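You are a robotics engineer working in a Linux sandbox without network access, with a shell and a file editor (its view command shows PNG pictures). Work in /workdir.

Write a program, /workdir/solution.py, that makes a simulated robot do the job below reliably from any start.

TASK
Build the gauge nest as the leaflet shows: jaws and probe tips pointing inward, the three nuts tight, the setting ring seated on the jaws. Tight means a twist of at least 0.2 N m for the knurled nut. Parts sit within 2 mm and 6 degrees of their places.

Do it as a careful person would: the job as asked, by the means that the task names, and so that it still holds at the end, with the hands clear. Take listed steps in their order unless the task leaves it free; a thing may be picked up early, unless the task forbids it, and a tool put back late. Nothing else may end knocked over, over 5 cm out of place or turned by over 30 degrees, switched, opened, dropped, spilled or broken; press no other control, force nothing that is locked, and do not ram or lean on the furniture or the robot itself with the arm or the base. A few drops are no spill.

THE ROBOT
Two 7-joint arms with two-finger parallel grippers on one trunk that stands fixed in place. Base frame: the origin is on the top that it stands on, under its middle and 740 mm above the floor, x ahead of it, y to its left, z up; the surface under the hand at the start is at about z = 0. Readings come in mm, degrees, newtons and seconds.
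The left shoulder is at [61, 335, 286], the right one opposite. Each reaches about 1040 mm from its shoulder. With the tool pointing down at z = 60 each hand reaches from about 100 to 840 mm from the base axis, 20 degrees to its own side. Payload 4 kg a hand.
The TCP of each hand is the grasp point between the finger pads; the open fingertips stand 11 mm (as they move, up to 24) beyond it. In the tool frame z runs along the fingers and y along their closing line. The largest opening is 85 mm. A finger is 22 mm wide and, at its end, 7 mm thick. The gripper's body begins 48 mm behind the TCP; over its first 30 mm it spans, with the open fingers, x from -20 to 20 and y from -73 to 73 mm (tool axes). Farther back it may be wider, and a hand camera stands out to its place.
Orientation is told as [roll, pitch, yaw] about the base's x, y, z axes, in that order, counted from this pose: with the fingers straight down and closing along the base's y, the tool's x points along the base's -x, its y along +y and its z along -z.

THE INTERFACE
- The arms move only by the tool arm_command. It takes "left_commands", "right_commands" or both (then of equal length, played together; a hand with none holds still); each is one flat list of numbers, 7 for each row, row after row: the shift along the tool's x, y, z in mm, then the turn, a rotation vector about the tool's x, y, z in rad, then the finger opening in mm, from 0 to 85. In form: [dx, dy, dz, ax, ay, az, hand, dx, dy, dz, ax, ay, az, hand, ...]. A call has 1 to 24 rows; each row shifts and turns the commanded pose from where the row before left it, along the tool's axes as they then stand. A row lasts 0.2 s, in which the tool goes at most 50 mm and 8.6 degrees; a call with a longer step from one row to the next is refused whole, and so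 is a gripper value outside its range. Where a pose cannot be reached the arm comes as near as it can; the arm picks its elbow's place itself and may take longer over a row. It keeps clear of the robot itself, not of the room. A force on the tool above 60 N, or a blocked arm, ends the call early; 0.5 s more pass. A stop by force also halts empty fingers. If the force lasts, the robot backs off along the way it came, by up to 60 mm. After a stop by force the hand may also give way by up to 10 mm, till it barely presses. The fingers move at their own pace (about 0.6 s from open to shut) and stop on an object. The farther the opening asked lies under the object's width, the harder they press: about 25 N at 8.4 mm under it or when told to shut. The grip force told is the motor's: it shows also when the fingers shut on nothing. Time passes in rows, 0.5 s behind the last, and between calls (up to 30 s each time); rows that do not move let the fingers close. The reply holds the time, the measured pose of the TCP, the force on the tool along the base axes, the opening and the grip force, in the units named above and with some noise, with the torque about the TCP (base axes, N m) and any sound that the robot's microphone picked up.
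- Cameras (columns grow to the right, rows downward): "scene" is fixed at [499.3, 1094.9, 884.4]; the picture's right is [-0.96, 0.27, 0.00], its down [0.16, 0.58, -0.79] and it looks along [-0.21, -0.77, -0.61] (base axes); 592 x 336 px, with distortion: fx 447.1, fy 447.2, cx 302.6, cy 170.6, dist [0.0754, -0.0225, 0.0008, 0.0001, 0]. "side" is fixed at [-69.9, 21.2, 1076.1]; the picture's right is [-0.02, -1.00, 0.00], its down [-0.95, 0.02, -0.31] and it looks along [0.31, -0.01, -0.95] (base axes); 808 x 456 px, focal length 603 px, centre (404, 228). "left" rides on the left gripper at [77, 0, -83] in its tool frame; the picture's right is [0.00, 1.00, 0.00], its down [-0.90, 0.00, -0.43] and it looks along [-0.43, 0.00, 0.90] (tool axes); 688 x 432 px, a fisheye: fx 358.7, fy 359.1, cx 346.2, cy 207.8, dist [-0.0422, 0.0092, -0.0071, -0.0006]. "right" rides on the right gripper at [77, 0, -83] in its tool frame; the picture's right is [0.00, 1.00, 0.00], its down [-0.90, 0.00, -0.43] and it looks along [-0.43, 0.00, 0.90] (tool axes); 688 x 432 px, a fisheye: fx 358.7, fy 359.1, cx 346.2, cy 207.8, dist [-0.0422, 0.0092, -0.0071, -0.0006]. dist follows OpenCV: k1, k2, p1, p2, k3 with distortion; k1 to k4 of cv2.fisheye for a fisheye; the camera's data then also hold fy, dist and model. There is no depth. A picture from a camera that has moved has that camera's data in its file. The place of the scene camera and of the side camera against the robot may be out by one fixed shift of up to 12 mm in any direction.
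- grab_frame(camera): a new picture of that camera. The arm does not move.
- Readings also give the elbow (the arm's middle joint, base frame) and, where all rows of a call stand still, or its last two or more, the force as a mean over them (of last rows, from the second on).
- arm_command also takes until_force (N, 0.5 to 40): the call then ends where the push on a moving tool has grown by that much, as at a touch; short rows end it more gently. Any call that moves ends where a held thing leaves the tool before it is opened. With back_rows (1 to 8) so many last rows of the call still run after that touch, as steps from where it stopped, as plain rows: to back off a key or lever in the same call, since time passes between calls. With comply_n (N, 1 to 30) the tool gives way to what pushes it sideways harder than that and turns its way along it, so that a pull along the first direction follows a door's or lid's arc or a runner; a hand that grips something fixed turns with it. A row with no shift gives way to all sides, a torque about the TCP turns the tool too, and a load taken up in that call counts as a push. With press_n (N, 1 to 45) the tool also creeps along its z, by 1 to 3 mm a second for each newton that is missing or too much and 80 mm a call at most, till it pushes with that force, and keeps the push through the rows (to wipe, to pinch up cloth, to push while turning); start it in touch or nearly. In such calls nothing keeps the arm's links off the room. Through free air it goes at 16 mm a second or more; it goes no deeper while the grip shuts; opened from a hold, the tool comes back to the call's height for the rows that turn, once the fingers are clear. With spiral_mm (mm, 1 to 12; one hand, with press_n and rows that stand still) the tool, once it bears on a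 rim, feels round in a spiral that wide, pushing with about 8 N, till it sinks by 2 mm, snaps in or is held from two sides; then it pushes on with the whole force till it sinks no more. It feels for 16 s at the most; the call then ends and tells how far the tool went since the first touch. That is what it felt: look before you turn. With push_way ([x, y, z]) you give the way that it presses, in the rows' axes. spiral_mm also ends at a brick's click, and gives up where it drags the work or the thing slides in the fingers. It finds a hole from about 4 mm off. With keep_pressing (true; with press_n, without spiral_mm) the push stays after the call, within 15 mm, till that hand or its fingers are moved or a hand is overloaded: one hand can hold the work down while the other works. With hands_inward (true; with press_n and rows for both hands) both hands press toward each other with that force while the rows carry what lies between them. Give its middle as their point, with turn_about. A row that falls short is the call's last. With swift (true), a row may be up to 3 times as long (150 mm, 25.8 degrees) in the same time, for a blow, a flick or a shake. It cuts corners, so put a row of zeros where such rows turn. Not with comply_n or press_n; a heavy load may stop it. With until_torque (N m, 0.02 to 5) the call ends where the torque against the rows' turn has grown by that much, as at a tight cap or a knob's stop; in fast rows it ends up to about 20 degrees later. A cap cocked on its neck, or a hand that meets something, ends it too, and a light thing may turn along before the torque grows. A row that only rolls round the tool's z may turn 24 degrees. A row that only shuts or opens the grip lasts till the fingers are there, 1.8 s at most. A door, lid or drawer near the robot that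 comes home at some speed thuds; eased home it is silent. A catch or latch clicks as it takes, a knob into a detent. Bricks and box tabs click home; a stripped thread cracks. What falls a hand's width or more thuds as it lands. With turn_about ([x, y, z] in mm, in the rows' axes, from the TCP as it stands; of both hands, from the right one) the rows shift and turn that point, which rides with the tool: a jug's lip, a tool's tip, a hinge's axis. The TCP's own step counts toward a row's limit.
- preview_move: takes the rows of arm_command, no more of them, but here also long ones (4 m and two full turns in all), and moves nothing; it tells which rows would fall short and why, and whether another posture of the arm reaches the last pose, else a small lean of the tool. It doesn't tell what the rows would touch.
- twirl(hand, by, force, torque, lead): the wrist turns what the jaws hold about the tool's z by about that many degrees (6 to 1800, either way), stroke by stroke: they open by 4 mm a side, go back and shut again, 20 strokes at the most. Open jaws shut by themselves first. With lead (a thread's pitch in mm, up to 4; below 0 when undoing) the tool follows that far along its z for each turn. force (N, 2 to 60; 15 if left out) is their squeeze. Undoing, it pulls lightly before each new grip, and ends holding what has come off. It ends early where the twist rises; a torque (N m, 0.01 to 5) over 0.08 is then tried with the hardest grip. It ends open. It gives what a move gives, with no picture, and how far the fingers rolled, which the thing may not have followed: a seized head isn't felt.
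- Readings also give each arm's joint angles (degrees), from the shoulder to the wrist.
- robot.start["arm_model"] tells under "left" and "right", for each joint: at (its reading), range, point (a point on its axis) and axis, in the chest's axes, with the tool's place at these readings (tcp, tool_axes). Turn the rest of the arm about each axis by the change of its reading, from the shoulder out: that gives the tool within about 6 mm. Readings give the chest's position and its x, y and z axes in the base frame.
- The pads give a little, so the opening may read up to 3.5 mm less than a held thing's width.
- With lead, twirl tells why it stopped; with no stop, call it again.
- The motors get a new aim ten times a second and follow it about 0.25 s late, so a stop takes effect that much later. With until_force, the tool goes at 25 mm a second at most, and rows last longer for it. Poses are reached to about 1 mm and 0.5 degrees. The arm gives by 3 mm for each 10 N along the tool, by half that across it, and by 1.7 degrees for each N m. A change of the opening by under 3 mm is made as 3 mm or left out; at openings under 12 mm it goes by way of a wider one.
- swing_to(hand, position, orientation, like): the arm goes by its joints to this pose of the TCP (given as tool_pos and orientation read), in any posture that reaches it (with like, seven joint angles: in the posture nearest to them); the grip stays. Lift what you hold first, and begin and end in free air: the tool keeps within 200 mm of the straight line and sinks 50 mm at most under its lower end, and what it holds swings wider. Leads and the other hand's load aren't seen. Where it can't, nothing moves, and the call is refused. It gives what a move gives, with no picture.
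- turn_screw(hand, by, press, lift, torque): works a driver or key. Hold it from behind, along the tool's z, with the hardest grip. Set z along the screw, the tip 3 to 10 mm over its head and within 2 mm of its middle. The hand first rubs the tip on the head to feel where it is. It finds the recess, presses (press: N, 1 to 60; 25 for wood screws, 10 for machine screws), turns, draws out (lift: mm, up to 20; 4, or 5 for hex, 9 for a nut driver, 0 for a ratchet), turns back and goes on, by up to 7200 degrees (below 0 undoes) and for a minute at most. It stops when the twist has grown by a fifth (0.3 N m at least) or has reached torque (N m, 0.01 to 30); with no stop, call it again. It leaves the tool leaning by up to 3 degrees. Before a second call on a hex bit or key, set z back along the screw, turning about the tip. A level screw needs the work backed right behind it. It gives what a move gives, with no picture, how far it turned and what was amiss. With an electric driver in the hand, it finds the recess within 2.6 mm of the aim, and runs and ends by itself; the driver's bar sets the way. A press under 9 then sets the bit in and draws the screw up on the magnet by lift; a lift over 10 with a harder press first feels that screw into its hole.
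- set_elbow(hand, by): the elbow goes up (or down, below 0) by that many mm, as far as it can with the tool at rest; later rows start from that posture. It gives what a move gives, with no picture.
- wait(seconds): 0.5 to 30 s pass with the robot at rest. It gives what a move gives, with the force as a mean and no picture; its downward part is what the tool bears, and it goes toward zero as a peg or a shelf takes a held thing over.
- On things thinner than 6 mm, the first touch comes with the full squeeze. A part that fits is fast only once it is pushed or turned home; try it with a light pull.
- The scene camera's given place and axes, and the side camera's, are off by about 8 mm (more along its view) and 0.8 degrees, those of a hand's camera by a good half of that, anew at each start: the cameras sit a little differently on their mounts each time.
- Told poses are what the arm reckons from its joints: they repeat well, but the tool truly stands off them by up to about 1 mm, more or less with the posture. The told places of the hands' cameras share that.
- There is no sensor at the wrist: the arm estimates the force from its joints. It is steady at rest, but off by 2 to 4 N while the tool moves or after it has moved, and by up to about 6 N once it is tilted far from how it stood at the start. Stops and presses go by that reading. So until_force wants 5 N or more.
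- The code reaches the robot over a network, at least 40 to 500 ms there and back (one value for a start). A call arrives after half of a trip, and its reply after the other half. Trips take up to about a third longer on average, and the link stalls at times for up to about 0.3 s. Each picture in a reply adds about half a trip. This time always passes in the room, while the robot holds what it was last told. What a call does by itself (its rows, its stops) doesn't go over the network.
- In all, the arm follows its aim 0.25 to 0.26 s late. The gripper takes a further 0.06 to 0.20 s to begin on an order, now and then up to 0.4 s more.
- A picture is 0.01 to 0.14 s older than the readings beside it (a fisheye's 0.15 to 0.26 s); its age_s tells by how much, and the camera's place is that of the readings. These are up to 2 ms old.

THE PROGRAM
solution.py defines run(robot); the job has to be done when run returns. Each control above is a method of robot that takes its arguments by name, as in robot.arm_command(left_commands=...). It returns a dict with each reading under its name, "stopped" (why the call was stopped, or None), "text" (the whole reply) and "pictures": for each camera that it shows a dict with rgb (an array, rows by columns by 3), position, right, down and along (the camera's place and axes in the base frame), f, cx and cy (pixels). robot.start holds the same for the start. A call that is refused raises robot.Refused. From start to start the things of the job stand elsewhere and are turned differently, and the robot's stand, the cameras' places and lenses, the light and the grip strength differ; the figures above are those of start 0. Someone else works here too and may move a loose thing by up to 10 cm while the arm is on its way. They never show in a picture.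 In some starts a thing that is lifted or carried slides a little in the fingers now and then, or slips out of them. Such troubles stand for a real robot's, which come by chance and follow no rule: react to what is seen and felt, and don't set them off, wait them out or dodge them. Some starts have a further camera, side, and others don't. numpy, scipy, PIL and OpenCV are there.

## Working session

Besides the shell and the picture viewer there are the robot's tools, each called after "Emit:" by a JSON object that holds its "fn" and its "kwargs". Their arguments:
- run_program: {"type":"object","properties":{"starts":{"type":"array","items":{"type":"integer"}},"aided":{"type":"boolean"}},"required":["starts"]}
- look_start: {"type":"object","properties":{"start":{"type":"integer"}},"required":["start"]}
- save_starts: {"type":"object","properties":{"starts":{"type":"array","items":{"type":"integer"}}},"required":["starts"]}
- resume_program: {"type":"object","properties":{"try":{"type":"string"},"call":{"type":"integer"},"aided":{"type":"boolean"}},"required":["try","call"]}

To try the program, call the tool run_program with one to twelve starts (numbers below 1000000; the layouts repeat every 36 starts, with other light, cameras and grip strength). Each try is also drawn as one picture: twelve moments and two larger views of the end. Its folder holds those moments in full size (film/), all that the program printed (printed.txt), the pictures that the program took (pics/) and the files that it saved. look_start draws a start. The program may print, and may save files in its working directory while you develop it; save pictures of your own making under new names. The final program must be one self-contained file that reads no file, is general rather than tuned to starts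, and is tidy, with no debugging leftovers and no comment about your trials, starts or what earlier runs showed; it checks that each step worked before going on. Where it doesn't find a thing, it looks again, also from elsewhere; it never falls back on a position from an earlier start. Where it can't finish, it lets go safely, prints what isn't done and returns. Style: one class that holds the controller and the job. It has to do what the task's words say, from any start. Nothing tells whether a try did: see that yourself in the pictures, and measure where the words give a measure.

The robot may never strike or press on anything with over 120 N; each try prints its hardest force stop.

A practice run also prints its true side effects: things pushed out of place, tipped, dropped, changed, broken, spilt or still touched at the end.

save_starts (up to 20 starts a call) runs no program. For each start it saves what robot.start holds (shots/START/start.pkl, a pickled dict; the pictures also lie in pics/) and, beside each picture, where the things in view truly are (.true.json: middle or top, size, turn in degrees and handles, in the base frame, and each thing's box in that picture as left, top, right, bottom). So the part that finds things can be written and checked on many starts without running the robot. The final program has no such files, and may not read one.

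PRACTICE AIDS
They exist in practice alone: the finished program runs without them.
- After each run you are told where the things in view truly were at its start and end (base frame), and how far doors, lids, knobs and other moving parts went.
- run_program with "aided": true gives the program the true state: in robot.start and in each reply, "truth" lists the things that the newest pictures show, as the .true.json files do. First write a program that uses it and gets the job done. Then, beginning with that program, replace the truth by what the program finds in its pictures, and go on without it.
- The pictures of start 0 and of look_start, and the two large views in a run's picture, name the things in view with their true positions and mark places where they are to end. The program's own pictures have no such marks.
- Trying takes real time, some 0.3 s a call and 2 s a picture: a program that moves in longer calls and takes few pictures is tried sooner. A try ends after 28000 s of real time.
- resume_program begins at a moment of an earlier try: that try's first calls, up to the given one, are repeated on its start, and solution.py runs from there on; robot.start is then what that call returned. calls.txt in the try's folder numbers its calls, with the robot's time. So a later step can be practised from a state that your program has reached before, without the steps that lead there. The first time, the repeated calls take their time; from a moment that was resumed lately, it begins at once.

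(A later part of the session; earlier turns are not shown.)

```bash
cd /workdir && cat src/f_grasp.py src/g_motion.py
```

```text
# ---------------------------------------------------------------- grasps

def span(first, last, gap=3.0):
    return np.arange(first, last + 0.1, gap)


def pinch(axis, width, enough, cost, *patches):
    """A way to pinch a part: the closing axis and the points that the pads may bear on, of which enough are wanted."""
    return Record(axis=axis, width=width, enough=enough, cost=cost, points=np.vstack([box_corners(*p) for p in patches]))


PINCHES = {
    'jaw': [pinch(Y, 22, 16, 0, (span(-21, 21), [0], span(3, 12)), ([6, 9], [0], span(15, 21))),
            pinch(X, 49, 14, 8, ([0], span(-9, 9), span(3, 12)))],
    'nut': [pinch(Y, 26, 7, 0, ([0], [0], span(4, 13, 1)))],
    'cradle': [pinch(Y, 24, 12, 0, (span(-21, 21), [0], span(3, 9)), ([-20, -17, 17, 20], [0], span(12, 33))),
               pinch(X, 46, 16, 8, ([0], span(-9, 9), span(3, 21)))],
    'probe': [pinch(Y, 14, 10, 0, (span(-12, 12, 1.5), [0], [0])), pinch(X, 69, 1, 25, ([-1.2], [0], [0]))],
    'ring': [pinch(Y, 80, 6, 0, ([0], [0], span(2, 24, 2)))]}

# How each kind is held for fitting: the level of the fingertips on it, the places along it with the hand's turn,
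# its like turns about z where it lies and on its seat, how far over its seat it is free, how high it may seem to
# stand when it is home, and its radius.
FITS = {
    'jaw': Record(tips=2.5, holds=list(itertools.product((-2, 6, -10), (0, 180))), spins=[0], turns=[0],
                  free=23, high=2.5, radius=28),
    'nut': Record(tips=5.5, holds=[(0, 0)], spins=range(0, 360, 15), turns=[0, 180], free=9, high=1.7, radius=15),
    'cradle': Record(tips=2.5, holds=[(0, 0)], spins=[0, 180], turns=[0, 180], free=9, high=2.5, radius=30),
    'probe': Record(tips=-5, holds=[(0, 0), (0, 180)], spins=[0], turns=[0], free=16, high=2.5, radius=36),
    'ring': Record(tips=13, holds=[(0, 0)], spins=range(0, 360, 15), turns=range(0, 360, 60), free=16, high=2.5, radius=44)}
HOVER, SQUEEZE = 70.0, 12.0
NUT_WIDTH, NUT_START = 26.0, 5.8          # a nut meets the thread this far over its seat
STROKE, TIGHT = 58.0, 0.24                # degrees for each grip on a nut; the twist to reach, N m


def cheapest(plans):
    return min(plans, key=lambda plan: plan.cost, default=None)


def hover_over(tool, share=1.0):
    """Where the hand waits before a grasp: back along the fingers and higher."""
    return shift(z=0.35 * share * HOVER) @ tool @ shift(z=-0.65 * share * HOVER)


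def fitting_hold(kind, along=0.0, yaw=0.0):
    """The tool's pose in the frame of a part that is held for fitting."""
    return shift(along, 0, FITS[kind].tips + tip_reach(PINCHES[kind][0].width)) @ turn(Z, yaw) @ DOWN


def finger_points(width, opening):
    """Points on the fingers, over their way from the opening to the part's width, in tool axes."""
    return np.array([(x, side * y, tip_reach(width) - back)
                     for back, thick, half in ((0, 7, 11), (12, 11, 11), (24, 15, 11), (38, 30, 20))
                     for x in np.linspace(-half, half, 5) for side in (-1, 1)
                     for y in np.linspace(width / 2 + 1, opening / 2 + thick, 3)])


def finger_costs(relief, tools, width):
    """For tool poses: the opening to come down with, and a cost for tight room that is infinite if there is none."""
    openings, costs, near = np.minimum(width + np.array([14.0, 7.0]), 85), [], relief[..., :6]
    for extra, opening in zip((0, 12), openings):
        points = finger_points(width, opening) @ tools[:, :3, :3].transpose(0, 2, 1) + tools[:, None, :3, 3]
        room = np.minimum(off_relief(near, points + 5 * Z).min(1), 7)
        costs.append(np.where(off_relief(near, points).min(1) > 0.9, extra + 5 * (7 - room), np.inf))
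    return openings[np.argmin(costs, 0)], np.min(costs, 0)


def fitting_grasps(kind, pose, relief):
    """The grasps in which a part that lies at this pose can be fitted."""
    width, grasps = PINCHES[kind][0].width, []
    for spin, (rank, (along, yaw)) in itertools.product(FITS[kind].spins, enumerate(FITS[kind].holds)):
        alike, hold = pose @ turn(Z, spin), fitting_hold(kind, along, yaw)
        (opening,), (cost,) = finger_costs(relief, (alike @ hold)[None], width)
        if pose[2, 2] > 0.85 and cost < np.inf:
            grasps.append(Record(pose=alike, hold=hold, width=width, opening=opening, cost=cost + 2 * abs(along),
                                 rest=shift(z=-lowest(kind, np.eye(4))), drop=0.0, rank=rank))
    return grasps


def turns_from_upright(pose):
    return int(pose[2, 2] < 0.7) + int(pose[2, 2] < -0.7)


def pinch_holds(kind, pose, way, closing, tilt):
    """Tool poses in the part's frame that pinch it well at this closing direction and tilt, and their costs."""
    up = pose[2, :3]
    down = unit(closing * (closing @ up) - up)
    across, ahead = np.cross(closing, down), turn(closing, tilt)[:3, :3] @ down
    axes = np.column_stack([np.cross(closing, ahead), closing, ahead])
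    corners, middle = np.vstack(SHAPES[kind].corners), way.points.mean(0)
    overhang = 11 * abs(axes[:, 0] @ up) + (way.width / 2 + 14) * abs(closing @ up)
    slides, levels = np.array(list(itertools.product(span(-21, 21), (2.5, 5, 8, 11, 14.5, 18, 22, 27, 33)))).T
    depths = ((corners @ up).min() + levels + overhang - middle @ up) / (down @ up)
    tips = middle + slides[:, None] * across + depths[:, None] * down
    on_pad, body = (way.points - tips[:, None]) @ axes, (corners - tips[:, None]) @ axes
    covered = (np.abs(on_pad[..., 0]) < 9) & (on_pad[..., 2] < -2) & (on_pad[..., 2] > -34)
    count = covered.sum(1)
    good = (count >= 0.55 * way.enough) & ~((np.abs(body[..., 0]) < 22) & (body[..., 2] < -40)).any(1)
    lever = (covered @ ((way.points - middle) @ across)) / np.maximum(count, 1)
    costs = way.cost + 0.4 * abs(tilt) + np.abs(lever) + 0.2 * np.abs(slides) + 40 * (1 - np.minimum(count / way.enough, 1))
    holds = np.tile(np.eye(4), (len(tips), 1, 1))
    holds[:, :3, :3], holds[:, :3, 3] = axes, tips - tip_reach(way.width) * ahead
    return holds[good], costs[good]


def moving_grasps(kind, pose, relief):
    """The grasps in which a part can be moved or turned toward upright, the best first.

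    Each tells how the part is to rest then, and how far it has to be held over the bench for the fingers' sake.
    """
    grasps = []
    for spin, way, sign, tilt in itertools.product(FITS[kind].spins, PINCHES[kind], (1, -1), (0, -15, 15, -28, 28, -38, 38, -52, 52)):
        alike = pose @ turn(Z, spin)
        if abs(alike[2, :3] @ way.axis) > 0.45:
            continue
        holds, costs = pinch_holds(kind, alike, way, sign * way.axis, tilt)
        if not len(holds):
            continue
        openings, room = finger_costs(relief, alike @ holds, way.width)
        for rest in KINDS[kind].rests:
            lean = np.degrees(np.arccos(np.clip(-(rest @ holds[0])[2, 2], -1, 1)))
            if lean > 56 or abs(rest[2, :3] @ way.axis) > 0.1 or turns_from_upright(rest) > turns_from_upright(pose):
                continue
            tips = (rest @ holds)[:, 2] @ np.array([[-11, 11], [0, 0], [tip_reach(way.width)] * 2, [1, 1]])
            drops = np.maximum(2 + lowest(kind, rest) - tips.min(1), 0)
            totals = costs + room + 3 * drops + 0.3 * lean + np.where(drops < 7, 300 * turns_from_upright(rest), np.inf)
            best = totals.argmin()
            if totals[best] < np.inf:
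                grasps.append(Record(pose=alike, hold=holds[best], width=way.width, opening=openings[best],
                                     cost=totals[best], rest=shift(z=-lowest(kind, rest)) @ rest, drop=drops[best]))
    return sorted(grasps, key=lambda grasp: grasp.cost)


# ---------------------------------------------------------------- the controller and the job

Setback = RuntimeError          # a step did not work; the job may try it again
STILL = np.zeros(6)             # a row that does not move


class NestBuilder:
    def __init__(self, robot):
        self.robot, self.reading = robot, robot.start
        chest = np.array(robot.start['chest position'])
        self.aim = {hand: self.tool(hand) for hand in HANDS}
        self.opening = {hand: 85.0 for hand in HANDS}
        self.arms = {hand: make_arm(robot.start['arm_model'][hand], chest, self.aim[hand]) for hand in HANDS}
        self.shoulders = np.array([self.arms[hand].shoulder for hand in HANDS])
        self.pillars = [TRUNK_BAR, TRUNK_FOOT] + [
            solid_of(np.vstack([circle(top * [1, 1, k], Z, 52, np.arange(8) / 8)[0] for k in (0, 1.2)]))
            for top in self.shoulders]
        self.hand, self.parked = 'right', {hand: self.joints(hand) for hand in HANDS}
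        self.mount, self.tint, self.calibrated, self.views = {}, {}, set(), []
        self.plate, self.parts, self.phantoms, self.held, self.lost_at = None, [], [], None, None
        self.reviewed = False
        for hand in HANDS:
            view = make_view(robot.start['pictures'][hand])
            self.mount[hand], self.tint[hand] = inverse(self.aim[hand]) @ view.pose, bench_tint(view)
            self.views.append(self.study(hand, view))
        self.redraw_map()

    # ---- readings

    def tool(self, hand):
        pose = shift(*self.reading[hand + '_tool_pos'])
        pose[:3, :3] = Rotation.from_euler('xyz', self.reading[hand + '_orientation'], degrees=True).as_matrix()
        return pose @ DOWN

    def joints(self, hand):
        return np.array(self.reading[hand + '_joint angles'])

    def width(self, hand):
        return self.reading[hand + '_grip_width']

    def call(self, control, **arguments):
        """Runs a control that moves and gives the reason of a stop; notices when the held part is gone."""
        try:
            self.reading = control(**arguments)
        except self.robot.Refused as refusal:
            raise Setback(f'a move was refused: {refusal}') from None
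        hand, stopped = self.hand, self.reading['stopped']
        if stopped:
            self.aim[hand] = self.tool(hand)
        if self.held and ('left the tool' in (stopped or '') or self.width(hand) < self.held.width - 6):
            kind, self.held, self.aim[hand] = self.held.kind, None, self.tool(hand)
            self.lost_at, self.reviewed = self.aim[hand][:3, 3] * [1, 1, 0], False
            raise Setback(f'a {kind} slipped out of the fingers')
        return stopped

    # ---- moving the hand that is in use

    def send(self, steps, openings=None, **options):
        openings = openings or [self.opening[self.hand]] * len(steps)
        rows = [float(number) for step, opening in zip(steps, openings) for number in (*step, opening)]
        return self.call(self.robot.arm_command, **{self.hand + '_commands': rows}, **options)

    def move(self, goal, step=20.0, twist=6.0, **options):
        """Moves the tool along a straight line; gives the reason if it was stopped on the way."""
        start = self.aim[self.hand]
        line, spin = goal[:3, 3] - start[:3, 3], rotation_between(start, goal)
        count = int(np.ceil(max(np.linalg.norm(line) / step, np.linalg.norm(spin) / twist, 1)))
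        steps = [[*((start @ turn(spin, k / count))[:3, :3].T @ line / count), *np.radians(spin / count)]
                 for k in range(count)]
        for first in range(0, count, 24):
            if stopped := self.send(steps[first:first + 24], **options):
                return stopped
        self.aim[self.hand] = goal if distance(goal, self.tool(self.hand)) < 4 else self.tool(self.hand)
        return None

    def lift(self, height):
        self.move(shift(z=height) @ self.aim[self.hand])

    def grip(self, opening):
        self.opening[self.hand] = float(np.clip(opening, 0, 85))
        self.send([STILL])

    def swing(self, joints, goal):
        hand, angles = self.hand, Rotation.from_matrix((goal @ DOWN)[:3, :3]).as_euler('xyz', degrees=True)
        stopped = self.call(self.robot.swing_to, hand=hand, position=goal[:3, 3].tolist(), orientation=angles.tolist(),
                            like=joints.tolist())
        if stopped or distance(goal, self.tool(hand)) > 4:
            self.aim[hand] = self.tool(hand)
            raise Setback(f'the {hand} arm did not get to its place: {stopped}')
        self.aim[hand] = goal

    def travel(self, joints, goal):
        way = self.route(joints)
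        if way is None:
            raise Setback(f'no clear way for the {self.hand} arm')
        for via in way[:-1]:
            self.swing(via, tool_at(self.arms[self.hand], via)[0])
        self.swing(joints, goal)

    def parking(self, hand):
        """Clear postures out on the arm's own side, those that leave the other arm the most room first."""
        arm, side = self.arms[hand], 1 if hand == 'left' else -1
        joints = np.vstack([postures(arm, shift(*arm.shoulder[:2], 320) @ turn(Z, side * pan) @ shift(out) @ DOWN, (0, -15, 15))[0]
                            for pan in range(0, 81, 10) for out in (290, 360, 430)])
        joints = joints[self.clearance(hand, joints, False) > 22]
        return joints[np.argsort(-aloofness(arm, joints))]

    def park(self, hand):
        arm, self.hand = self.arms[hand], hand
        for joints in self.parking(hand)[:12]:
            if aloofness(arm, joints)[0] < aloofness(arm, self.joints(hand))[0] + 40:
                break
            if self.route(joints):
                self.travel(joints, tool_at(arm, joints)[0])
                break
        self.parked[hand] = self.joints(hand)

    def use(self, hand):
        """Takes the other arm out of the way and gets this one ready."""
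        self.park(HANDS[hand == 'left'])
        self.hand = hand
        if self.calibrated and hand not in self.calibrated and not self.calibrate():
            raise Setback(f'the {hand} camera does not make out the plate')

    # ---- planning motions

    def clearance(self, hand, joints, fingers=True):
        """For rows of joint angles: how far the arm stays from the room, the other arm and itself."""
        arm, other = self.arms[hand], HANDS[hand == 'left']
        load = FITS[self.held.kind].radius if fingers and self.held else 0
        centres, radii, count = body_balls(arm, joints, self.opening[hand] if fingers else None, load)
        gaps = np.minimum(off_relief(self.relief, centres), off_trunk(centres))
        stance = self.joints(other) if hand == self.hand else self.parked[other]
        others, sizes, _ = body_balls(self.arms[other], stance, self.opening[other])
        gaps = np.minimum(gaps, (np.linalg.norm(centres[:, :, None] - others[0], axis=-1) - sizes).min(-1) - 8)
        for owner, near in ((other, slice(None)), (hand, slice(count + 5))):
            top = self.arms[owner].shoulder
            gaps[:, near] = np.minimum(gaps[:, near], off_segment(centres[:, near], top * [1, 1, 0], top) - 58)
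        own = np.linalg.norm(centres[:, :count, None] - centres[:, None, -5:], axis=-1) - radii[-5:]
        gaps[:, :count] = np.minimum(gaps[:, :count], own.min(-1))
        return (gaps - radii).min(1)

    def posture(self, hand, goal, *onward, margin=12.0):
        """The handiest clear posture for a tool pose, from which the tool can go on to further poses; or None."""
        arm = self.arms[hand]
        joints, swivels = postures(arm, goal)
        if not len(joints):
            return None
        gaps, room, later = self.clearance(hand, joints, not onward), joint_room(arm, joints), joints
        for pose in onward:
            later, reached = settle(arm, later, pose, 6)
            gaps = np.where(reached, np.minimum(gaps, self.clearance(hand, later, False)), 0)
            room = np.minimum(room, joint_room(arm, later))
        costs = (np.abs(swivels) + np.maximum(45 - gaps, 0) + np.maximum(25 - room, 0)
                 + 0.1 * np.abs(joints - self.joints(hand)).sum(1) + np.where((gaps < margin) | (room < 3), np.inf, 0))
        best = costs.argmin()
        return Record(joints=joints[best], cost=costs[best]) if costs[best] < np.inf else None

    def sweep_is_clear(self, a, b, margin):
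        joints = a + np.linspace(0, 1, 3 + int(np.abs(b - a).max() / 2.5))[:, None] * (b - a)
        path = tool_at(self.arms[self.hand], joints)[:, :3, 3]
        if off_segment(path, path[0], path[-1] + 1e-3).max() > 150 or path[:, 2].min() < path[[0, -1], 2].min() - 30:
            return False
        gaps = self.clearance(self.hand, joints)
        return gaps.min() >= min(margin, gaps[0] - 2, gaps[-1] - 2)

    def route(self, goal, margin=22.0):
        """Postures that lead to the goal posture by clear swings, or None."""
        arm, start = self.arms[self.hand], self.joints(self.hand)
        if self.sweep_is_clear(start, goal, margin):
            return [goal]
        shares, lifts, pulls = box_corners(np.linspace(0, 1, 5), (0, 40, 100, 200, 320), (0, 0.3, -0.3)).T
        seeds = start + shares[:, None] * (goal - start)
        tools = tool_at(arm, seeds)
        tools[:, 2, 3] = np.interp(shares, (0, 1), tools[[0, -1], 2, 3]) + lifts
        tools[:, :2, 3] += pulls[:, None] * (arm.shoulder[:2] - tools[:, :2, 3])
        vias, reached = settle(arm, seeds, tools, 8)
        vias = vias[reached & (joint_room(arm, vias) > 3)]
        nodes = np.vstack([start, vias[self.clearance(self.hand, vias) >= margin], goal])
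        costs = 25 + np.linalg.norm((nodes[:, None] - nodes) * [1, 1, 1, 1, 0.5, 0.5, 0.2], axis=-1)
        queue, done = [(0.0, 0.0, (0,))], set()
        while queue:
            _, cost, way = heapq.heappop(queue)
            here = way[-1]
            if here in done or (here and not self.sweep_is_clear(nodes[way[-2]], nodes[here], margin)):
                continue
            if here == len(nodes) - 1:
                return list(nodes[list(way[1:])])
            done.add(here)
            for there in set(range(len(nodes))) - done:
                spent = cost + costs[here, there]
                heapq.heappush(queue, (spent + costs[there, -1] * (there < len(nodes) - 1), spent, way + (there,)))
        return None

    # ---- looking

    def study(self, hand, view):
        view.hand, view.tool = hand, self.tool(hand)
        view.pose = view.tool @ self.mount[hand]
        view.screens = moved_solids(view.tool, finger_screens(self.width(hand))) + self.pillars
        view.colours, view.free = colours_of(view, self.tint[hand]), open_pixels(view)
        return view

    def look(self):
        self.send([STILL])
        return self.study(self.hand, make_view(self.robot.grab_frame(camera=self.hand)['pictures'][self.hand]))

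    def screened(self, view, but=None):
        """The view with the parts on and near the plate among the things that hide."""
        near = [part for part in self.parts if part is not but and off_plate(self.plate, part.pose[:3, 3]) < 60]
        solids = [solid for part in near for solid in moved_solids(part.pose, SHAPES[part.kind].solids)]
        return Record(**{**vars(view), 'screens': view.screens + solids})

    def inspect(self, point, reach, unlike=(), aside=0.0):
        """Goes to look at a point, if it can from another side than the given views; None if it cannot go."""
        options, mount = [], self.mount[self.hand]
        for yaw, pitch, share in itertools.product(range(0, 360, 30), (0, 17, -15), (1.0, 0.8)):
            tool = turn(Z, yaw) @ turn(Y, pitch) @ DOWN
            tool[:3, 3] = point - carry(tool @ mount, share * reach * unit(np.array([aside, -0.15, 1])))
            if hidden(point[None] + 5 * Z, (tool @ mount)[:3, 3], self.pillars)[0]:
                continue
            if found := self.posture(self.hand, tool, margin=25):
                alike = sum(max(0, 100 - angle_between(view.tool, tool)) for view in unlike)
                options.append((found.cost + 0.5 * abs(pitch) + 100 * (1 - share) + 2 * alike, found.joints, tool))
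        for _, joints, tool in sorted(options, key=lambda option: option[0])[:5]:
            if self.route(joints):
                self.travel(joints, tool)
                view = self.look()
                self.chart([view])
                return view
        return None

    def calibrate(self):
        """Finds the camera's true place on the hand, and the first time the plate's pose, from three sides."""
        hand, views = self.hand, []
        for reach, aside in ((350, 0.4), (260, 0.0), (350, -0.4)):
            views += filter(None, [self.inspect(self.plate[:3, 3], reach, views, aside)])
        if not any(angle_between(a.tool, b.tool) > 70 for a, b in itertools.combinations(views, 2)):
            return False
        sights = [self.screened(view) for view in views]

        def fit(shape, mount, pose, reaches):
            def unpack(x):
                return mount @ nudge(x[:6]), shift(*x[6:8]) @ pose @ turn(Z, x[8])

            def scene(x):
                camera, place = unpack(x)
                for view in sights:
                    view.pose = view.tool @ camera
                return [(view, shape, place) for view in sights]
            x, support = fit_edges(scene, (5, 5, 10, 0.8, 0.8, 0.8, 15, 15, 3), reaches)
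            scene(x)
            return *unpack(x), support

        mount, plate, _ = fit(PLATE_RIM, self.mount[hand], self.plate, (22, 16, 12, 8, 5, 3))
        if not self.calibrated:
            plate = max((plate @ turn(Z, yaw) for yaw in np.arange(0, 360, 1.5)),
                        key=lambda pose: sum(edge_support(view, PLATE, pose) for view in sights[:2]))
        mount, plate, support = fit(PLATE, mount, plate, (5, 4, 3, 2, 2))
        if support > 0.6:
            self.mount[hand], self.plate = mount, self.plate if self.calibrated else plate
            self.calibrated.add(hand)
            self.views += views
            self.redraw_map()
        return support > 0.6

    def sight_plate(self, view):
        """The plate's pose as this close view shows it, which takes out the arm's own error here."""
        view = self.screened(view)
        x, support = fit_edges(lambda x: [(view, PLATE, self.plate @ nudge(x))], (1, 1, 0.4, 0.15, 0.15, 0.4), (4, 3, 2, 2))
        return self.plate @ nudge(x) if support > 0.4 else self.plate

    # ---- the map

    def chart(self, views):
        for view in views:
            seen, bare = seen_on_map(view)
            self.seen |= seen
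            self.bare |= bare
        self.update_relief()

    def redraw_map(self):
        """Draws the map anew from the kept views, with the cameras as they are known now."""
        self.seen, self.bare = np.zeros(MAP_SIZE, bool), np.zeros(MAP_SIZE, bool)
        for view in self.views:
            view.pose = view.tool @ self.mount[view.hand]
        self.chart(self.views)

    def update_relief(self):
        plate = heights_of([] if self.plate is None else [(PLATE, self.plate)])
        clear = np.any([self.bare, cv2.dilate(plate, square(24)) > 0, *map(shade_of, self.parts)], axis=0)
        self.fixtures = np.maximum(plate, unknown_heights(clear, bench_extent(self.bare, self.shoulders)))
        self.relief = self.relief_without(None)

    def relief_without(self, but):
        parts = [(SHAPES[part.kind], part.pose) for part in self.parts if part is not but]
        return relief_of(np.maximum(self.fixtures, heights_of(parts)))
```

```bash
cd /workdir && cat src/h_stock.py src/i_job.py
```

```text
    # ---- keeping track of the parts

    def loose(self, kind=None):
        return [part for part in self.parts if part.seat is None and kind in (None, part.kind)]

    def free_seats(self, kind):
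        taken = [part.seat for part in self.parts if part.kind == kind]
        return [seat for seat in range(KINDS[kind].count) if seat not in taken]

    def missing(self, score=0.0):
        """The kinds of which not all parts are known with this score."""
        return [kind for kind in KINDS
                if sum(part.kind == kind and part.score >= score for part in self.parts) < KINDS[kind].count]

    def forget(self, part):
        self.parts = [other for other in self.parts if other is not part]

    def rivals(self, find, others):
        """Those of the others that show at the same place as a find, in its view."""
        def spot(part):
            return project(find.view, middle_of(part.kind, part.pose))
        reach = 11 * find.view.focal[0] / distance(find.view.pose, find.pose)
        return [other for other in others if other.kind == find.kind and np.linalg.norm(spot(other) - spot(find)) < reach]

    def enter(self, find):
        """Lists a find unless a better one is listed in its place; of each kind only the best are kept."""
        rivals = self.rivals(find, self.parts)
        if find.score < DOUBTFUL or (find.score < SURE and self.rivals(find, self.phantoms)):
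            return
        if any(rival.seat is not None or rival.score > find.score for rival in rivals):
            return
        for rival in rivals:
            self.forget(rival)
        self.parts.append(find)
        if len(self.loose(find.kind)) > len(self.free_seats(find.kind)):
            self.forget(min(self.loose(find.kind), key=lambda part: part.score))

    def finds_in(self, view, kinds, fallen):
        region = cv2.morphologyEx(self.bare.astype(np.uint8), cv2.MORPH_CLOSE, square(100)) > 0
        region |= off_plate(self.plate, MAP_POINTS) < 0
        return [find for kind in kinds for find in parts_in(view, kind, self.plate, region, fallen)]

    def take_stock(self, view, kinds, fallen=False):
        for find in self.finds_in(view, kinds, fallen):
            self.enter(find)
        self.update_relief()

    def refine(self, part, view):
        """Locates a part anew with one more view, and notes it if the part lies on a free seat."""
        kind, both = part.kind, [part.view, view]
        pose, score = fit_part([view], kind, part.pose, self.plate, reaches=(8, 5, 3, 2, 2))
        if part.view is not None and (score < 1 or off_plate(self.plate, pose[:3, 3]) < 45):
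            propped, merit = fit_propped(both, kind, part.pose, self.plate)
            differs = distance(pose, propped) > 3.5 or pose[2, :3] @ propped[2, :3] < 0.99
            if differs and merit > max(fit_part(both, kind, part.pose, self.plate)[1] + 0.05, DOUBTFUL):
                pose, score = propped, merit
        if score >= DOUBTFUL:
            part.pose, part.view = pose, view
            for seat in self.free_seats(kind):
                off = inverse(self.plate @ seats_of(kind)[seat]) @ pose
                if distance(off, np.eye(4)) < 2.5 and off[2, 2] > 0.99 and (kind != 'probe' or off[0, 0] > 0.99):
                    part.seat = seat
        part.score = score

    def survey(self, fallen=False):
        """Looks over the bench, from the plate outward, until all parts and their surroundings have been seen."""
        points, tried = MAP_POINTS[::10, ::10], np.zeros(MAP_SIZE, bool)[::10, ::10]
        shoulder = self.arms[self.hand].shoulder
        within = np.linalg.norm(points[..., :2] - shoulder[:2], axis=-1) < 830
        within &= ~np.any([off_solid(points + 5 * Z, pillar) < 10 for pillar in self.pillars], axis=0)
        for _ in range(20):
            near_bench = cv2.dilate(self.bare.astype(np.uint8), square(100))[::10, ::10] > 0
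            wanted = within & near_bench & (points[..., 0] > 0) & ~self.seen[::10, ::10] & ~tried
            if not self.missing(SURE):
                wanted &= np.any([np.linalg.norm(points - part.pose[:3, 3], axis=-1) < 170 for part in self.parts], 0)
            crowd = cv2.GaussianBlur(wanted.astype(np.float32), (0, 0), 5) * wanted
            if crowd.max() < 0.06:
                return
            focus = self.plate[:3, 3] - 200 * Y if self.calibrated else shoulder * [1, 0.5, 0] + 250 * X
            crowd *= (crowd >= 0.06) / (150 + np.linalg.norm(points - focus, axis=-1)) ** 2
            point = points[np.unravel_index(crowd.argmax(), crowd.shape)]
            tried |= np.linalg.norm(points - point, axis=-1) < 70
            views = list(filter(None, [self.inspect(point, 430)]))
            if not self.calibrated:
                self.views += views
                views = self.views if self.locate_plate() else []
            for view in views:
                if view.hand in self.calibrated:
                    self.take_stock(view, self.missing(SURE) if fallen else KINDS, fallen)

    def locate_plate(self):
        self.plate = find_plate(self.views, self.seen, self.bare)
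        self.update_relief()
        if self.plate is not None and not self.calibrate():
            self.plate = None
            self.update_relief()
        return self.plate is not None

    def search(self):
        """Looks for missing parts: from several sides where one was lost, then all over the bench with each hand."""
        kinds, views = self.missing(), []
        for reach in () if self.lost_at is None else (300, 300, 400, 400):
            views += filter(None, [self.inspect(self.lost_at, reach, views)])
            for view, other in itertools.permutations(views[-2:], 2):
                for find in self.finds_in(view, kinds, True):
                    if find.score > 0.3 and not self.rivals(find, self.parts):
                        self.refine(find, other)
                        self.enter(find)
            self.update_relief()
            if not self.missing(SURE):
                return
        for hand in (self.hand, HANDS[self.hand == 'left']):
            if self.missing():
                self.use(hand)
                self.seen[:] = False
                self.survey(fallen=True)
        if self.missing():
            raise Setback('not found: a ' + ', a '.join(self.missing()))

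    def sits(self, part, views):
        """Whether the views show a fitted part where it was put."""
        views, shape = [self.screened(view, part) for view in views], SHAPES[part.kind]
        if max(seen_edges(view, shape, part.pose).share for view in views) < 0.35:
            return True
        x, support = fit_edges(lambda x: [(view, shape, part.pose @ nudge(x)) for view in views],
                               (2, 2, 2, 3, 3, 3), (4, 3, 2, 2))
        return support > 0.65 * KINDS[part.kind].fair and np.linalg.norm(x[:3]) < 3.5 and np.linalg.norm(x[3:]) < 6

    def review(self):
        """Checks all fitted parts from two sides; one that is not in its place counts as lost there."""
        views = []
        for _ in range(2):
            views += filter(None, [self.inspect(self.plate[:3, 3], 290, views)])
        self.reviewed = True
        for part in self.parts:
            if views and part.seat is not None and not part.tight and not self.sits(part, views):
                self.give_up_on(part, f'a {part.kind} has left its seat')

    def give_up_on(self, part, reason):
        self.forget(part)
        self.lost_at = part.pose[:3, 3] * [1, 1, 0]
        raise Setback(reason)

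    # ---- planning grasps

    def pick_plan(self, hand, part, grasp):
        goal = grasp.pose @ grasp.hold
        found = self.posture(hand, hover_over(goal), goal)
        if found is None:
            return None
        failed = sum(distance(goal, miss) < 8 and angle_between(goal, miss) < 25 for miss in part.misses)
        return Record(hand=hand, part=part, grasp=grasp, joints=found.joints, cost=found.cost + grasp.cost + 150 * failed)

    def seat_plan(self, hand, kind, hold, seats):
        """The handiest way for a hand to bring a part in this hold to one of the seats, or None."""
        plans = []
        for seat, yaw in itertools.product(seats, FITS[kind].turns):
            place = seats_of(kind)[seat] @ turn(Z, yaw)
            goal = self.plate @ place @ hold
            strokes = [goal @ turn(Z, 0.65 * way * STROKE) for way in (-1, 1) if kind == 'nut']
            if found := self.posture(hand, shift(z=HOVER) @ goal, goal, *strokes):
                plans.append(Record(hand=hand, seat=seat, place=place, joints=found.joints, cost=found.cost))
        return cheapest(plans)

    def fitting_plan(self, parts):
        """The handiest way to pick up one of the parts and fit it in the same grasp, or None."""
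        choices = [(part, fitting_grasps(part.kind, part.pose, self.relief_without(part))) for part in parts]
        plans, seatings = [], {}
        for hand in (self.hand, HANDS[self.hand == 'left']):
            for part, grasp in ((part, grasp) for part, grasps in choices for grasp in grasps):
                if (hand, grasp.rank) not in seatings:
                    seatings[hand, grasp.rank] = self.seat_plan(hand, part.kind, grasp.hold, self.free_seats(part.kind))
                if seatings[hand, grasp.rank] and (plan := self.pick_plan(hand, part, grasp)):
                    plan.seating = seatings[hand, grasp.rank]
                    plan.cost += plan.seating.cost + 60 * (hand != self.hand)
                    plans.append(plan)
            if plans and cheapest(plans).cost < 120:
                break
        return cheapest(plans)

    def moving_plan(self, parts):
        """The handiest way to pick up one of the parts and set it down where it is better placed, or None."""
        plans = []
        for part in parts:
            grasps = moving_grasps(part.kind, part.pose, self.relief_without(part))
            for hand in HANDS:
                found = filter(None, (self.pick_plan(hand, part, grasp) for grasp in grasps))
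                plans += itertools.islice(found, 8)
        plans.sort(key=lambda plan: plan.cost + 40 * (plan.hand != self.hand))
        return next((plan for plan in plans[:12] if self.staging(plan.hand, plan.part, plan.grasp)), None)

    def staging(self, hand, part, grasp, handy=True):
        """A free place on the bench for a part in this grasp, if handy one from which it can be fitted; or None."""
        relief, points = self.relief_without(part)[::10, ::10], MAP_POINTS[::10, ::10]
        spots = points[(relief[..., 15] == 0) & (off_trunk(points + 100 * Z) > 110)]
        awkward = {h: 4 * np.maximum(np.abs(np.linalg.norm(spots[:, :2] - self.arms[h].shoulder[:2], axis=1) - 500) - 150, 0)
                   for h in HANDS}
        fitters = [h for h in HANDS if self.seat_plan(h, part.kind, fitting_hold(part.kind), self.free_seats(part.kind))]
        costs = (np.linalg.norm(spots - part.pose[:3, 3], axis=1) + np.linalg.norm(spots - self.plate[:3, 3], axis=1)
                 + awkward[hand] + np.min([awkward[h] + 150 * (h != hand) for h in fitters or HANDS], axis=0))
        for _ in range(min(len(spots), 14)):
            spot, options = spots[costs.argmin()], []
            costs[np.linalg.norm(spots - spot, axis=1) < 70] = np.inf
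            for yaw in range(0, 360, 30):
                pose = shift(*spot) @ turn(Z, yaw) @ grasp.rest
                goal = shift(z=grasp.drop) @ pose @ grasp.hold
                if found := self.posture(hand, shift(z=HOVER) @ goal, goal):
                    options.append(Record(pose=pose, goal=goal, joints=found.joints, cost=found.cost))
            for option in sorted(options, key=lambda option: option.cost)[:2]:
                if not handy or turns_from_upright(option.pose) or self.fitting_plan([new_part(part.kind, option.pose)]):
                    return option
        return None

    # ---- handling parts

    def pick(self, plan):
        """Looks at the part from close by, grips it and lifts it."""
        part, grasp, kind = plan.part, plan.grasp, plan.part.kind
        self.use(plan.hand)
        part.misses.append(grasp.pose @ grasp.hold)
        self.grip(grasp.opening)
        self.travel(plan.joints, hover_over(grasp.pose @ grasp.hold))
        view, doubted = self.look(), part.score < SURE
        part.pose = grasp.pose
        self.refine(part, view)
        if part.score < (0.7 if doubted else DOUBTFUL):
            self.forget(part)
            self.phantoms.append(part)
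            self.lost_at = self.lost_at if doubted else part.pose[:3, 3] * [1, 1, 0]
            self.take_stock(view, [kind])
            raise Setback(f'a {kind} is no longer where it was seen')
        goal = part.pose @ grasp.hold
        if (part.seat is not None or distance(part.pose, grasp.pose) > 8 or angle_between(part.pose, grasp.pose) > 10
                or finger_costs(self.relief_without(part), goal[None], grasp.width)[1][0] == np.inf):
            part.misses.pop()
            raise Setback(f'a {kind} lies otherwise than it seemed from afar')
        self.move(hover_over(goal, 0.6))
        if self.move(goal, step=5, until_force=8) or distance(goal, self.tool(self.hand)) > 3:
            raise Setback(f'the fingers did not get down around a {kind}')
        self.grip(grasp.width - SQUEEZE)
        if abs(self.width(self.hand) - grasp.width) > 3.5:
            self.grip(grasp.opening)
            raise Setback(f'the fingers did not close on a {kind}')
        self.bare |= shade_of(part)
        self.forget(part)
        self.held = Record(**vars(grasp), kind=kind, part=part)
        self.update_relief()
        self.lift(HOVER)

    def release(self, pose, seat=None):
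        held, self.held = self.held, None
        part = new_part(held.kind, pose)
        part.seat = seat
        self.parts.append(part)
        self.grip(held.width + 14)
        self.lift(HOVER)
        self.update_relief()
        return part

    def put_aside(self):
        """Sets the held part down on the bench."""
        place = self.staging(self.hand, self.held.part, self.held) or self.staging(self.hand, self.held.part, self.held, False)
        if place is None:
            raise Setback(f'no free place for a {self.held.kind}')
        self.travel(place.joints, shift(z=HOVER) @ place.goal)
        self.move(shift(z=20) @ place.goal)
        self.move(place.goal, step=4, until_force=8)
        self.release(place.pose)

    def measure_hold(self, view):
        """Finds how the part sits in the fingers now.

        One picture does not tell how far off it is, so the likeliest place on its line of sight is taken.
        """
        held, shape, fair = self.held, SHAPES[self.held.kind], KINDS[self.held.kind].fair
        best, middle = Record(support=0.0), middle_of(held.kind, inverse(held.hold))
        for along, down, pitch in itertools.product((0, -4, 4), (0, 4, 8, -4), (0, -9, 9)):
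            def placed(x):
                slide = nudge([along + x[0], x[1], down + x[2], 0, pitch + x[3], x[4]])
                return shift(*middle) @ slide @ shift(*-middle) @ inverse(held.hold)
            x, support = fit_edges(lambda x: [(view, shape, view.tool @ placed(x))], (2, 0.5, 1.5, 2, 1), (7, 4, 3, 2, 2))
            if support > best.support + 0.03:
                best = Record(support=support, pose=placed(x))
            if best.support > 0.9 * fair:
                break
        if best.support < 0.6 * fair:
            raise Setback(f'a {held.kind} has slid out of its place in the fingers')
        sight = unit(middle_of(held.kind, best.pose) - self.mount[self.hand][:3, 3])
        weighted = sight / np.square([0.8, 0.8, 1.6])
        hold = inverse(shift(*sight * (weighted @ (middle - middle_of(held.kind, best.pose))) / (weighted @ sight)) @ best.pose)
        planned = fitting_hold(held.kind, *FITS[held.kind].holds[held.rank])
        if angle_between(hold, planned) > 9 or distance(hold, planned) > 8:
            raise Setback(f'a {held.kind} has slid too far in the fingers')
        held.hold = hold

    def lower(self, goal):
        """Lets the held part down until it bears, feeling for the way in if it stands high; whether it is home."""
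        def home():
            return self.tool(self.hand)[2, 3] - goal[2, 3] < FITS[self.held.kind].high
        self.move(shift(z=-3) @ goal, step=4, until_force=8)
        for _ in range(2):
            if not home():
                self.send([STILL] * 3, press_n=10, spiral_mm=2.5)
                self.aim[self.hand] = self.tool(self.hand)
        return home()

    def fit(self, seating):
        """Carries the held part to its seat, sets it in and checks it."""
        kind, place = self.held.kind, seating.place
        stand = NUT_START if kind == 'nut' else 0.0
        self.travel(seating.joints, shift(z=HOVER) @ self.plate @ place @ self.held.hold)
        for _ in range(3):
            self.move(shift(z=FITS[kind].free + 14) @ self.plate @ place @ self.held.hold)
            view = self.look()
            self.measure_hold(view)
            view.screens += moved_solids(view.tool @ inverse(self.held.hold), SHAPES[kind].solids)
            seat = self.sight_plate(view) @ place
            self.move(shift(z=FITS[kind].free + 3) @ seat @ self.held.hold)
            if self.lower(shift(z=stand) @ seat @ self.held.hold):
                break
            self.lift(FITS[kind].free + 5)
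        else:
            raise Setback(f'a {kind} does not go onto its seat')
        if kind == 'nut':
            self.move(shift(z=stand - 1.5) @ seat @ turn(Z, -18) @ self.held.hold)
        part = self.release(shift(z=stand) @ seat, seating.seat)
        self.reviewed &= kind != 'ring'
        if not self.sits(part, [self.look()]):
            self.give_up_on(part, f'a {kind} is not on its seat')

    def run_down(self, seat, hold, strokes):
        """Quick strokes on a nut, in a grip so light that it slips when the nut has come down."""
        forward = [np.radians([0, 0, 0, 0, 0, STROKE / 7])] * 7
        steps, openings = [STILL, *forward, STILL, *np.negative(forward)], [NUT_WIDTH - 6] * 8 + [self.opening[self.hand]] * 8
        self.move(seat @ turn(Z, STROKE / 2) @ hold)
        for _ in range(strokes):
            if self.send(steps, openings, turn_about=inverse(hold)[:3, 3].tolist()):
                raise Setback('the fingers were stopped while turning a nut')

    def nip_up(self, seat, hold):
        """Slow strokes on a nut in a firm grip, with a reading of the twist at each step; whether it is tight."""
        def twist_at(angle):
            self.move(seat @ turn(Z, angle) @ hold)
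            return self.reading[self.hand + '_wrist_torque'][2]
        idle, strokes, opening = [], [], self.opening[self.hand]
        while len(strokes) < 6:
            idle += [twist_at(15) for _ in range(4)]
            self.grip(NUT_WIDTH - SQUEEZE - 2)
            if abs(self.width(self.hand) - NUT_WIDTH) > 3.5:
                self.grip(opening)
                return False
            strokes.append(np.convolve([twist_at(angle) for angle in range(12, -16, -3)], np.ones(3) / 3, 'valid'))
            self.grip(opening)
            if strokes[-1].max() - np.mean(idle) < 0.6 * TIGHT:
                return False
            if len(strokes) > 1 and np.mean(strokes[-3:], 0).max() - np.mean(idle) > TIGHT:
                return True
        return False

    def tighten(self, nut):
        """Runs a nut down and draws it tight; the pads take it off their middle, to have room beside the jaw's wall."""
        hold, hands = fitting_hold('nut'), (self.hand, HANDS[self.hand == 'left'])
        plan = next(filter(None, (self.seat_plan(hand, 'nut', hold, [nut.seat]) for hand in hands)), None)
        if plan is None:
            raise Setback('no room to turn a nut')
        self.use(plan.hand)
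        self.grip(NUT_WIDTH + 8)
        self.travel(plan.joints, shift(z=HOVER) @ self.plate @ plan.place @ hold)
        seat = self.sight_plate(self.look()) @ plan.place
        hold = shift(*plan.place[:3, :3].T @ unit(plan.place[:3, 3] * [1, 1, 0]) * 6 - 1.5 * Z) @ hold
        self.move(shift(z=20) @ seat @ hold)
        if self.move(seat @ hold, step=5, until_force=8):
            raise Setback('the fingers did not get down around a nut')
        for strokes in (40, 3, 3, 5, 8):
            self.run_down(seat, hold, strokes)
            if self.nip_up(seat, hold):
                nut.pose, nut.tight = seat, True
                break
        self.lift(HOVER)
        if not self.sits(nut, [self.look()]) and not nut.tight:
            self.give_up_on(nut, 'a nut has left its stud')
        if not nut.tight:
            raise Setback('a nut does not draw tight')

    # ---- the job

    def get_bearings(self):
        """Raises both hands, then finds the plate and the parts."""
        for self.hand in HANDS:
            self.lift(max(330 - self.aim[self.hand][2, 3], 0))
        for hand in HANDS[::-1]:
            if not self.calibrated or self.missing(SURE):
                self.use(hand)
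                self.survey()
        if not self.calibrated:
            self.seen[:] = False
            raise Setback('the nest plate was not found')
        self.parked[self.hand] = next(iter(self.parking(self.hand)), self.joints(self.hand))

    def advance(self, kind):
        """Fits a part of the kind that is due, or brings a part nearer to that; what lies on the plate goes first."""
        strays = [part for part in self.loose() if len(part.misses) < 4
                  and off_plate(self.plate, corners_of(part.kind, part.pose)).min() < -6]
        for parts in filter(None, (strays, self.loose(kind))):
            due = all(part.kind == kind for part in parts)
            plan = self.fitting_plan(parts) if due and (parts is not strays or len(strays) == 1) else None
            if plan is None or plan.cost > 300:
                plan = self.moving_plan(parts) or plan
            if plan:
                self.pick(plan)
                return self.fit(plan.seating) if hasattr(plan, 'seating') else self.put_aside()
        for part in self.loose(kind):
            if view := self.inspect(part.pose[:3, 3] * [1, 1, 0], 260, filter(None, [part.view])):
                self.refine(part, view)
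            if part.score < 0.7:
                self.give_up_on(part, f'a {kind} is no longer where it was seen')
        raise Setback(f'no way to grasp a {kind}')

    def next_step(self):
        """Does what is due next; False when the nest is complete and checked."""
        slack = [part for part in self.parts if part.kind == 'nut' and part.seat is not None and not part.tight]
        due = [kind for kind in KINDS if self.free_seats(kind)]
        if self.aim[self.hand][2, 3] < 90:
            self.grip(self.opening[self.hand])
            self.lift(105 - self.aim[self.hand][2, 3])
        if self.held:
            self.put_aside()
        elif not self.calibrated:
            self.get_bearings()
        elif self.missing():
            self.search()
        elif slack:
            self.tighten(slack[0])
        elif not self.reviewed and any(part.seat is not None for part in self.parts):
            self.review()
        elif due:
            self.reviewed = True
            self.advance(due[0])
        else:
            return False
        return True

    def not_done(self):
        todo = [f'{len(self.free_seats(kind))} x fit a {kind}' for kind in KINDS if self.free_seats(kind)]
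        slack = KINDS['nut'].count - sum(part.tight for part in self.parts)
        return todo + [f'{slack} x tighten a nut'] * bool(slack)

    def stand_clear(self):
        """Lets go of what is still held, on whatever lies under it, and takes the hand away."""
        try:
            if self.held:
                self.move(shift(z=-self.aim[self.hand][2, 3]) @ self.aim[self.hand], step=5, until_force=8)
                self.release(self.tool(self.hand) @ inverse(self.held.hold))
            self.lift(max(150 - self.aim[self.hand][2, 3], 0))
            self.park(self.hand)
        except Setback as setback:
            print('While standing clear:', setback)

    def build(self):
        """Works on until the nest is complete, or until many steps in a row have brought it no further."""
        best = idle = 0
        while idle < 14:
            try:
                if not self.next_step():
                    break
            except Setback as setback:
                print('Setback:', setback)
            done = sum((part.seat is not None) + part.tight for part in self.parts)
            best, idle = max(best, done), 0 if done > best else idle + 1
        self.stand_clear()
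        print('Not done: ' + '; '.join(self.not_done()) if self.not_done() else 'The gauge nest is built.')


def run(robot):
    NestBuilder(robot).build()
```

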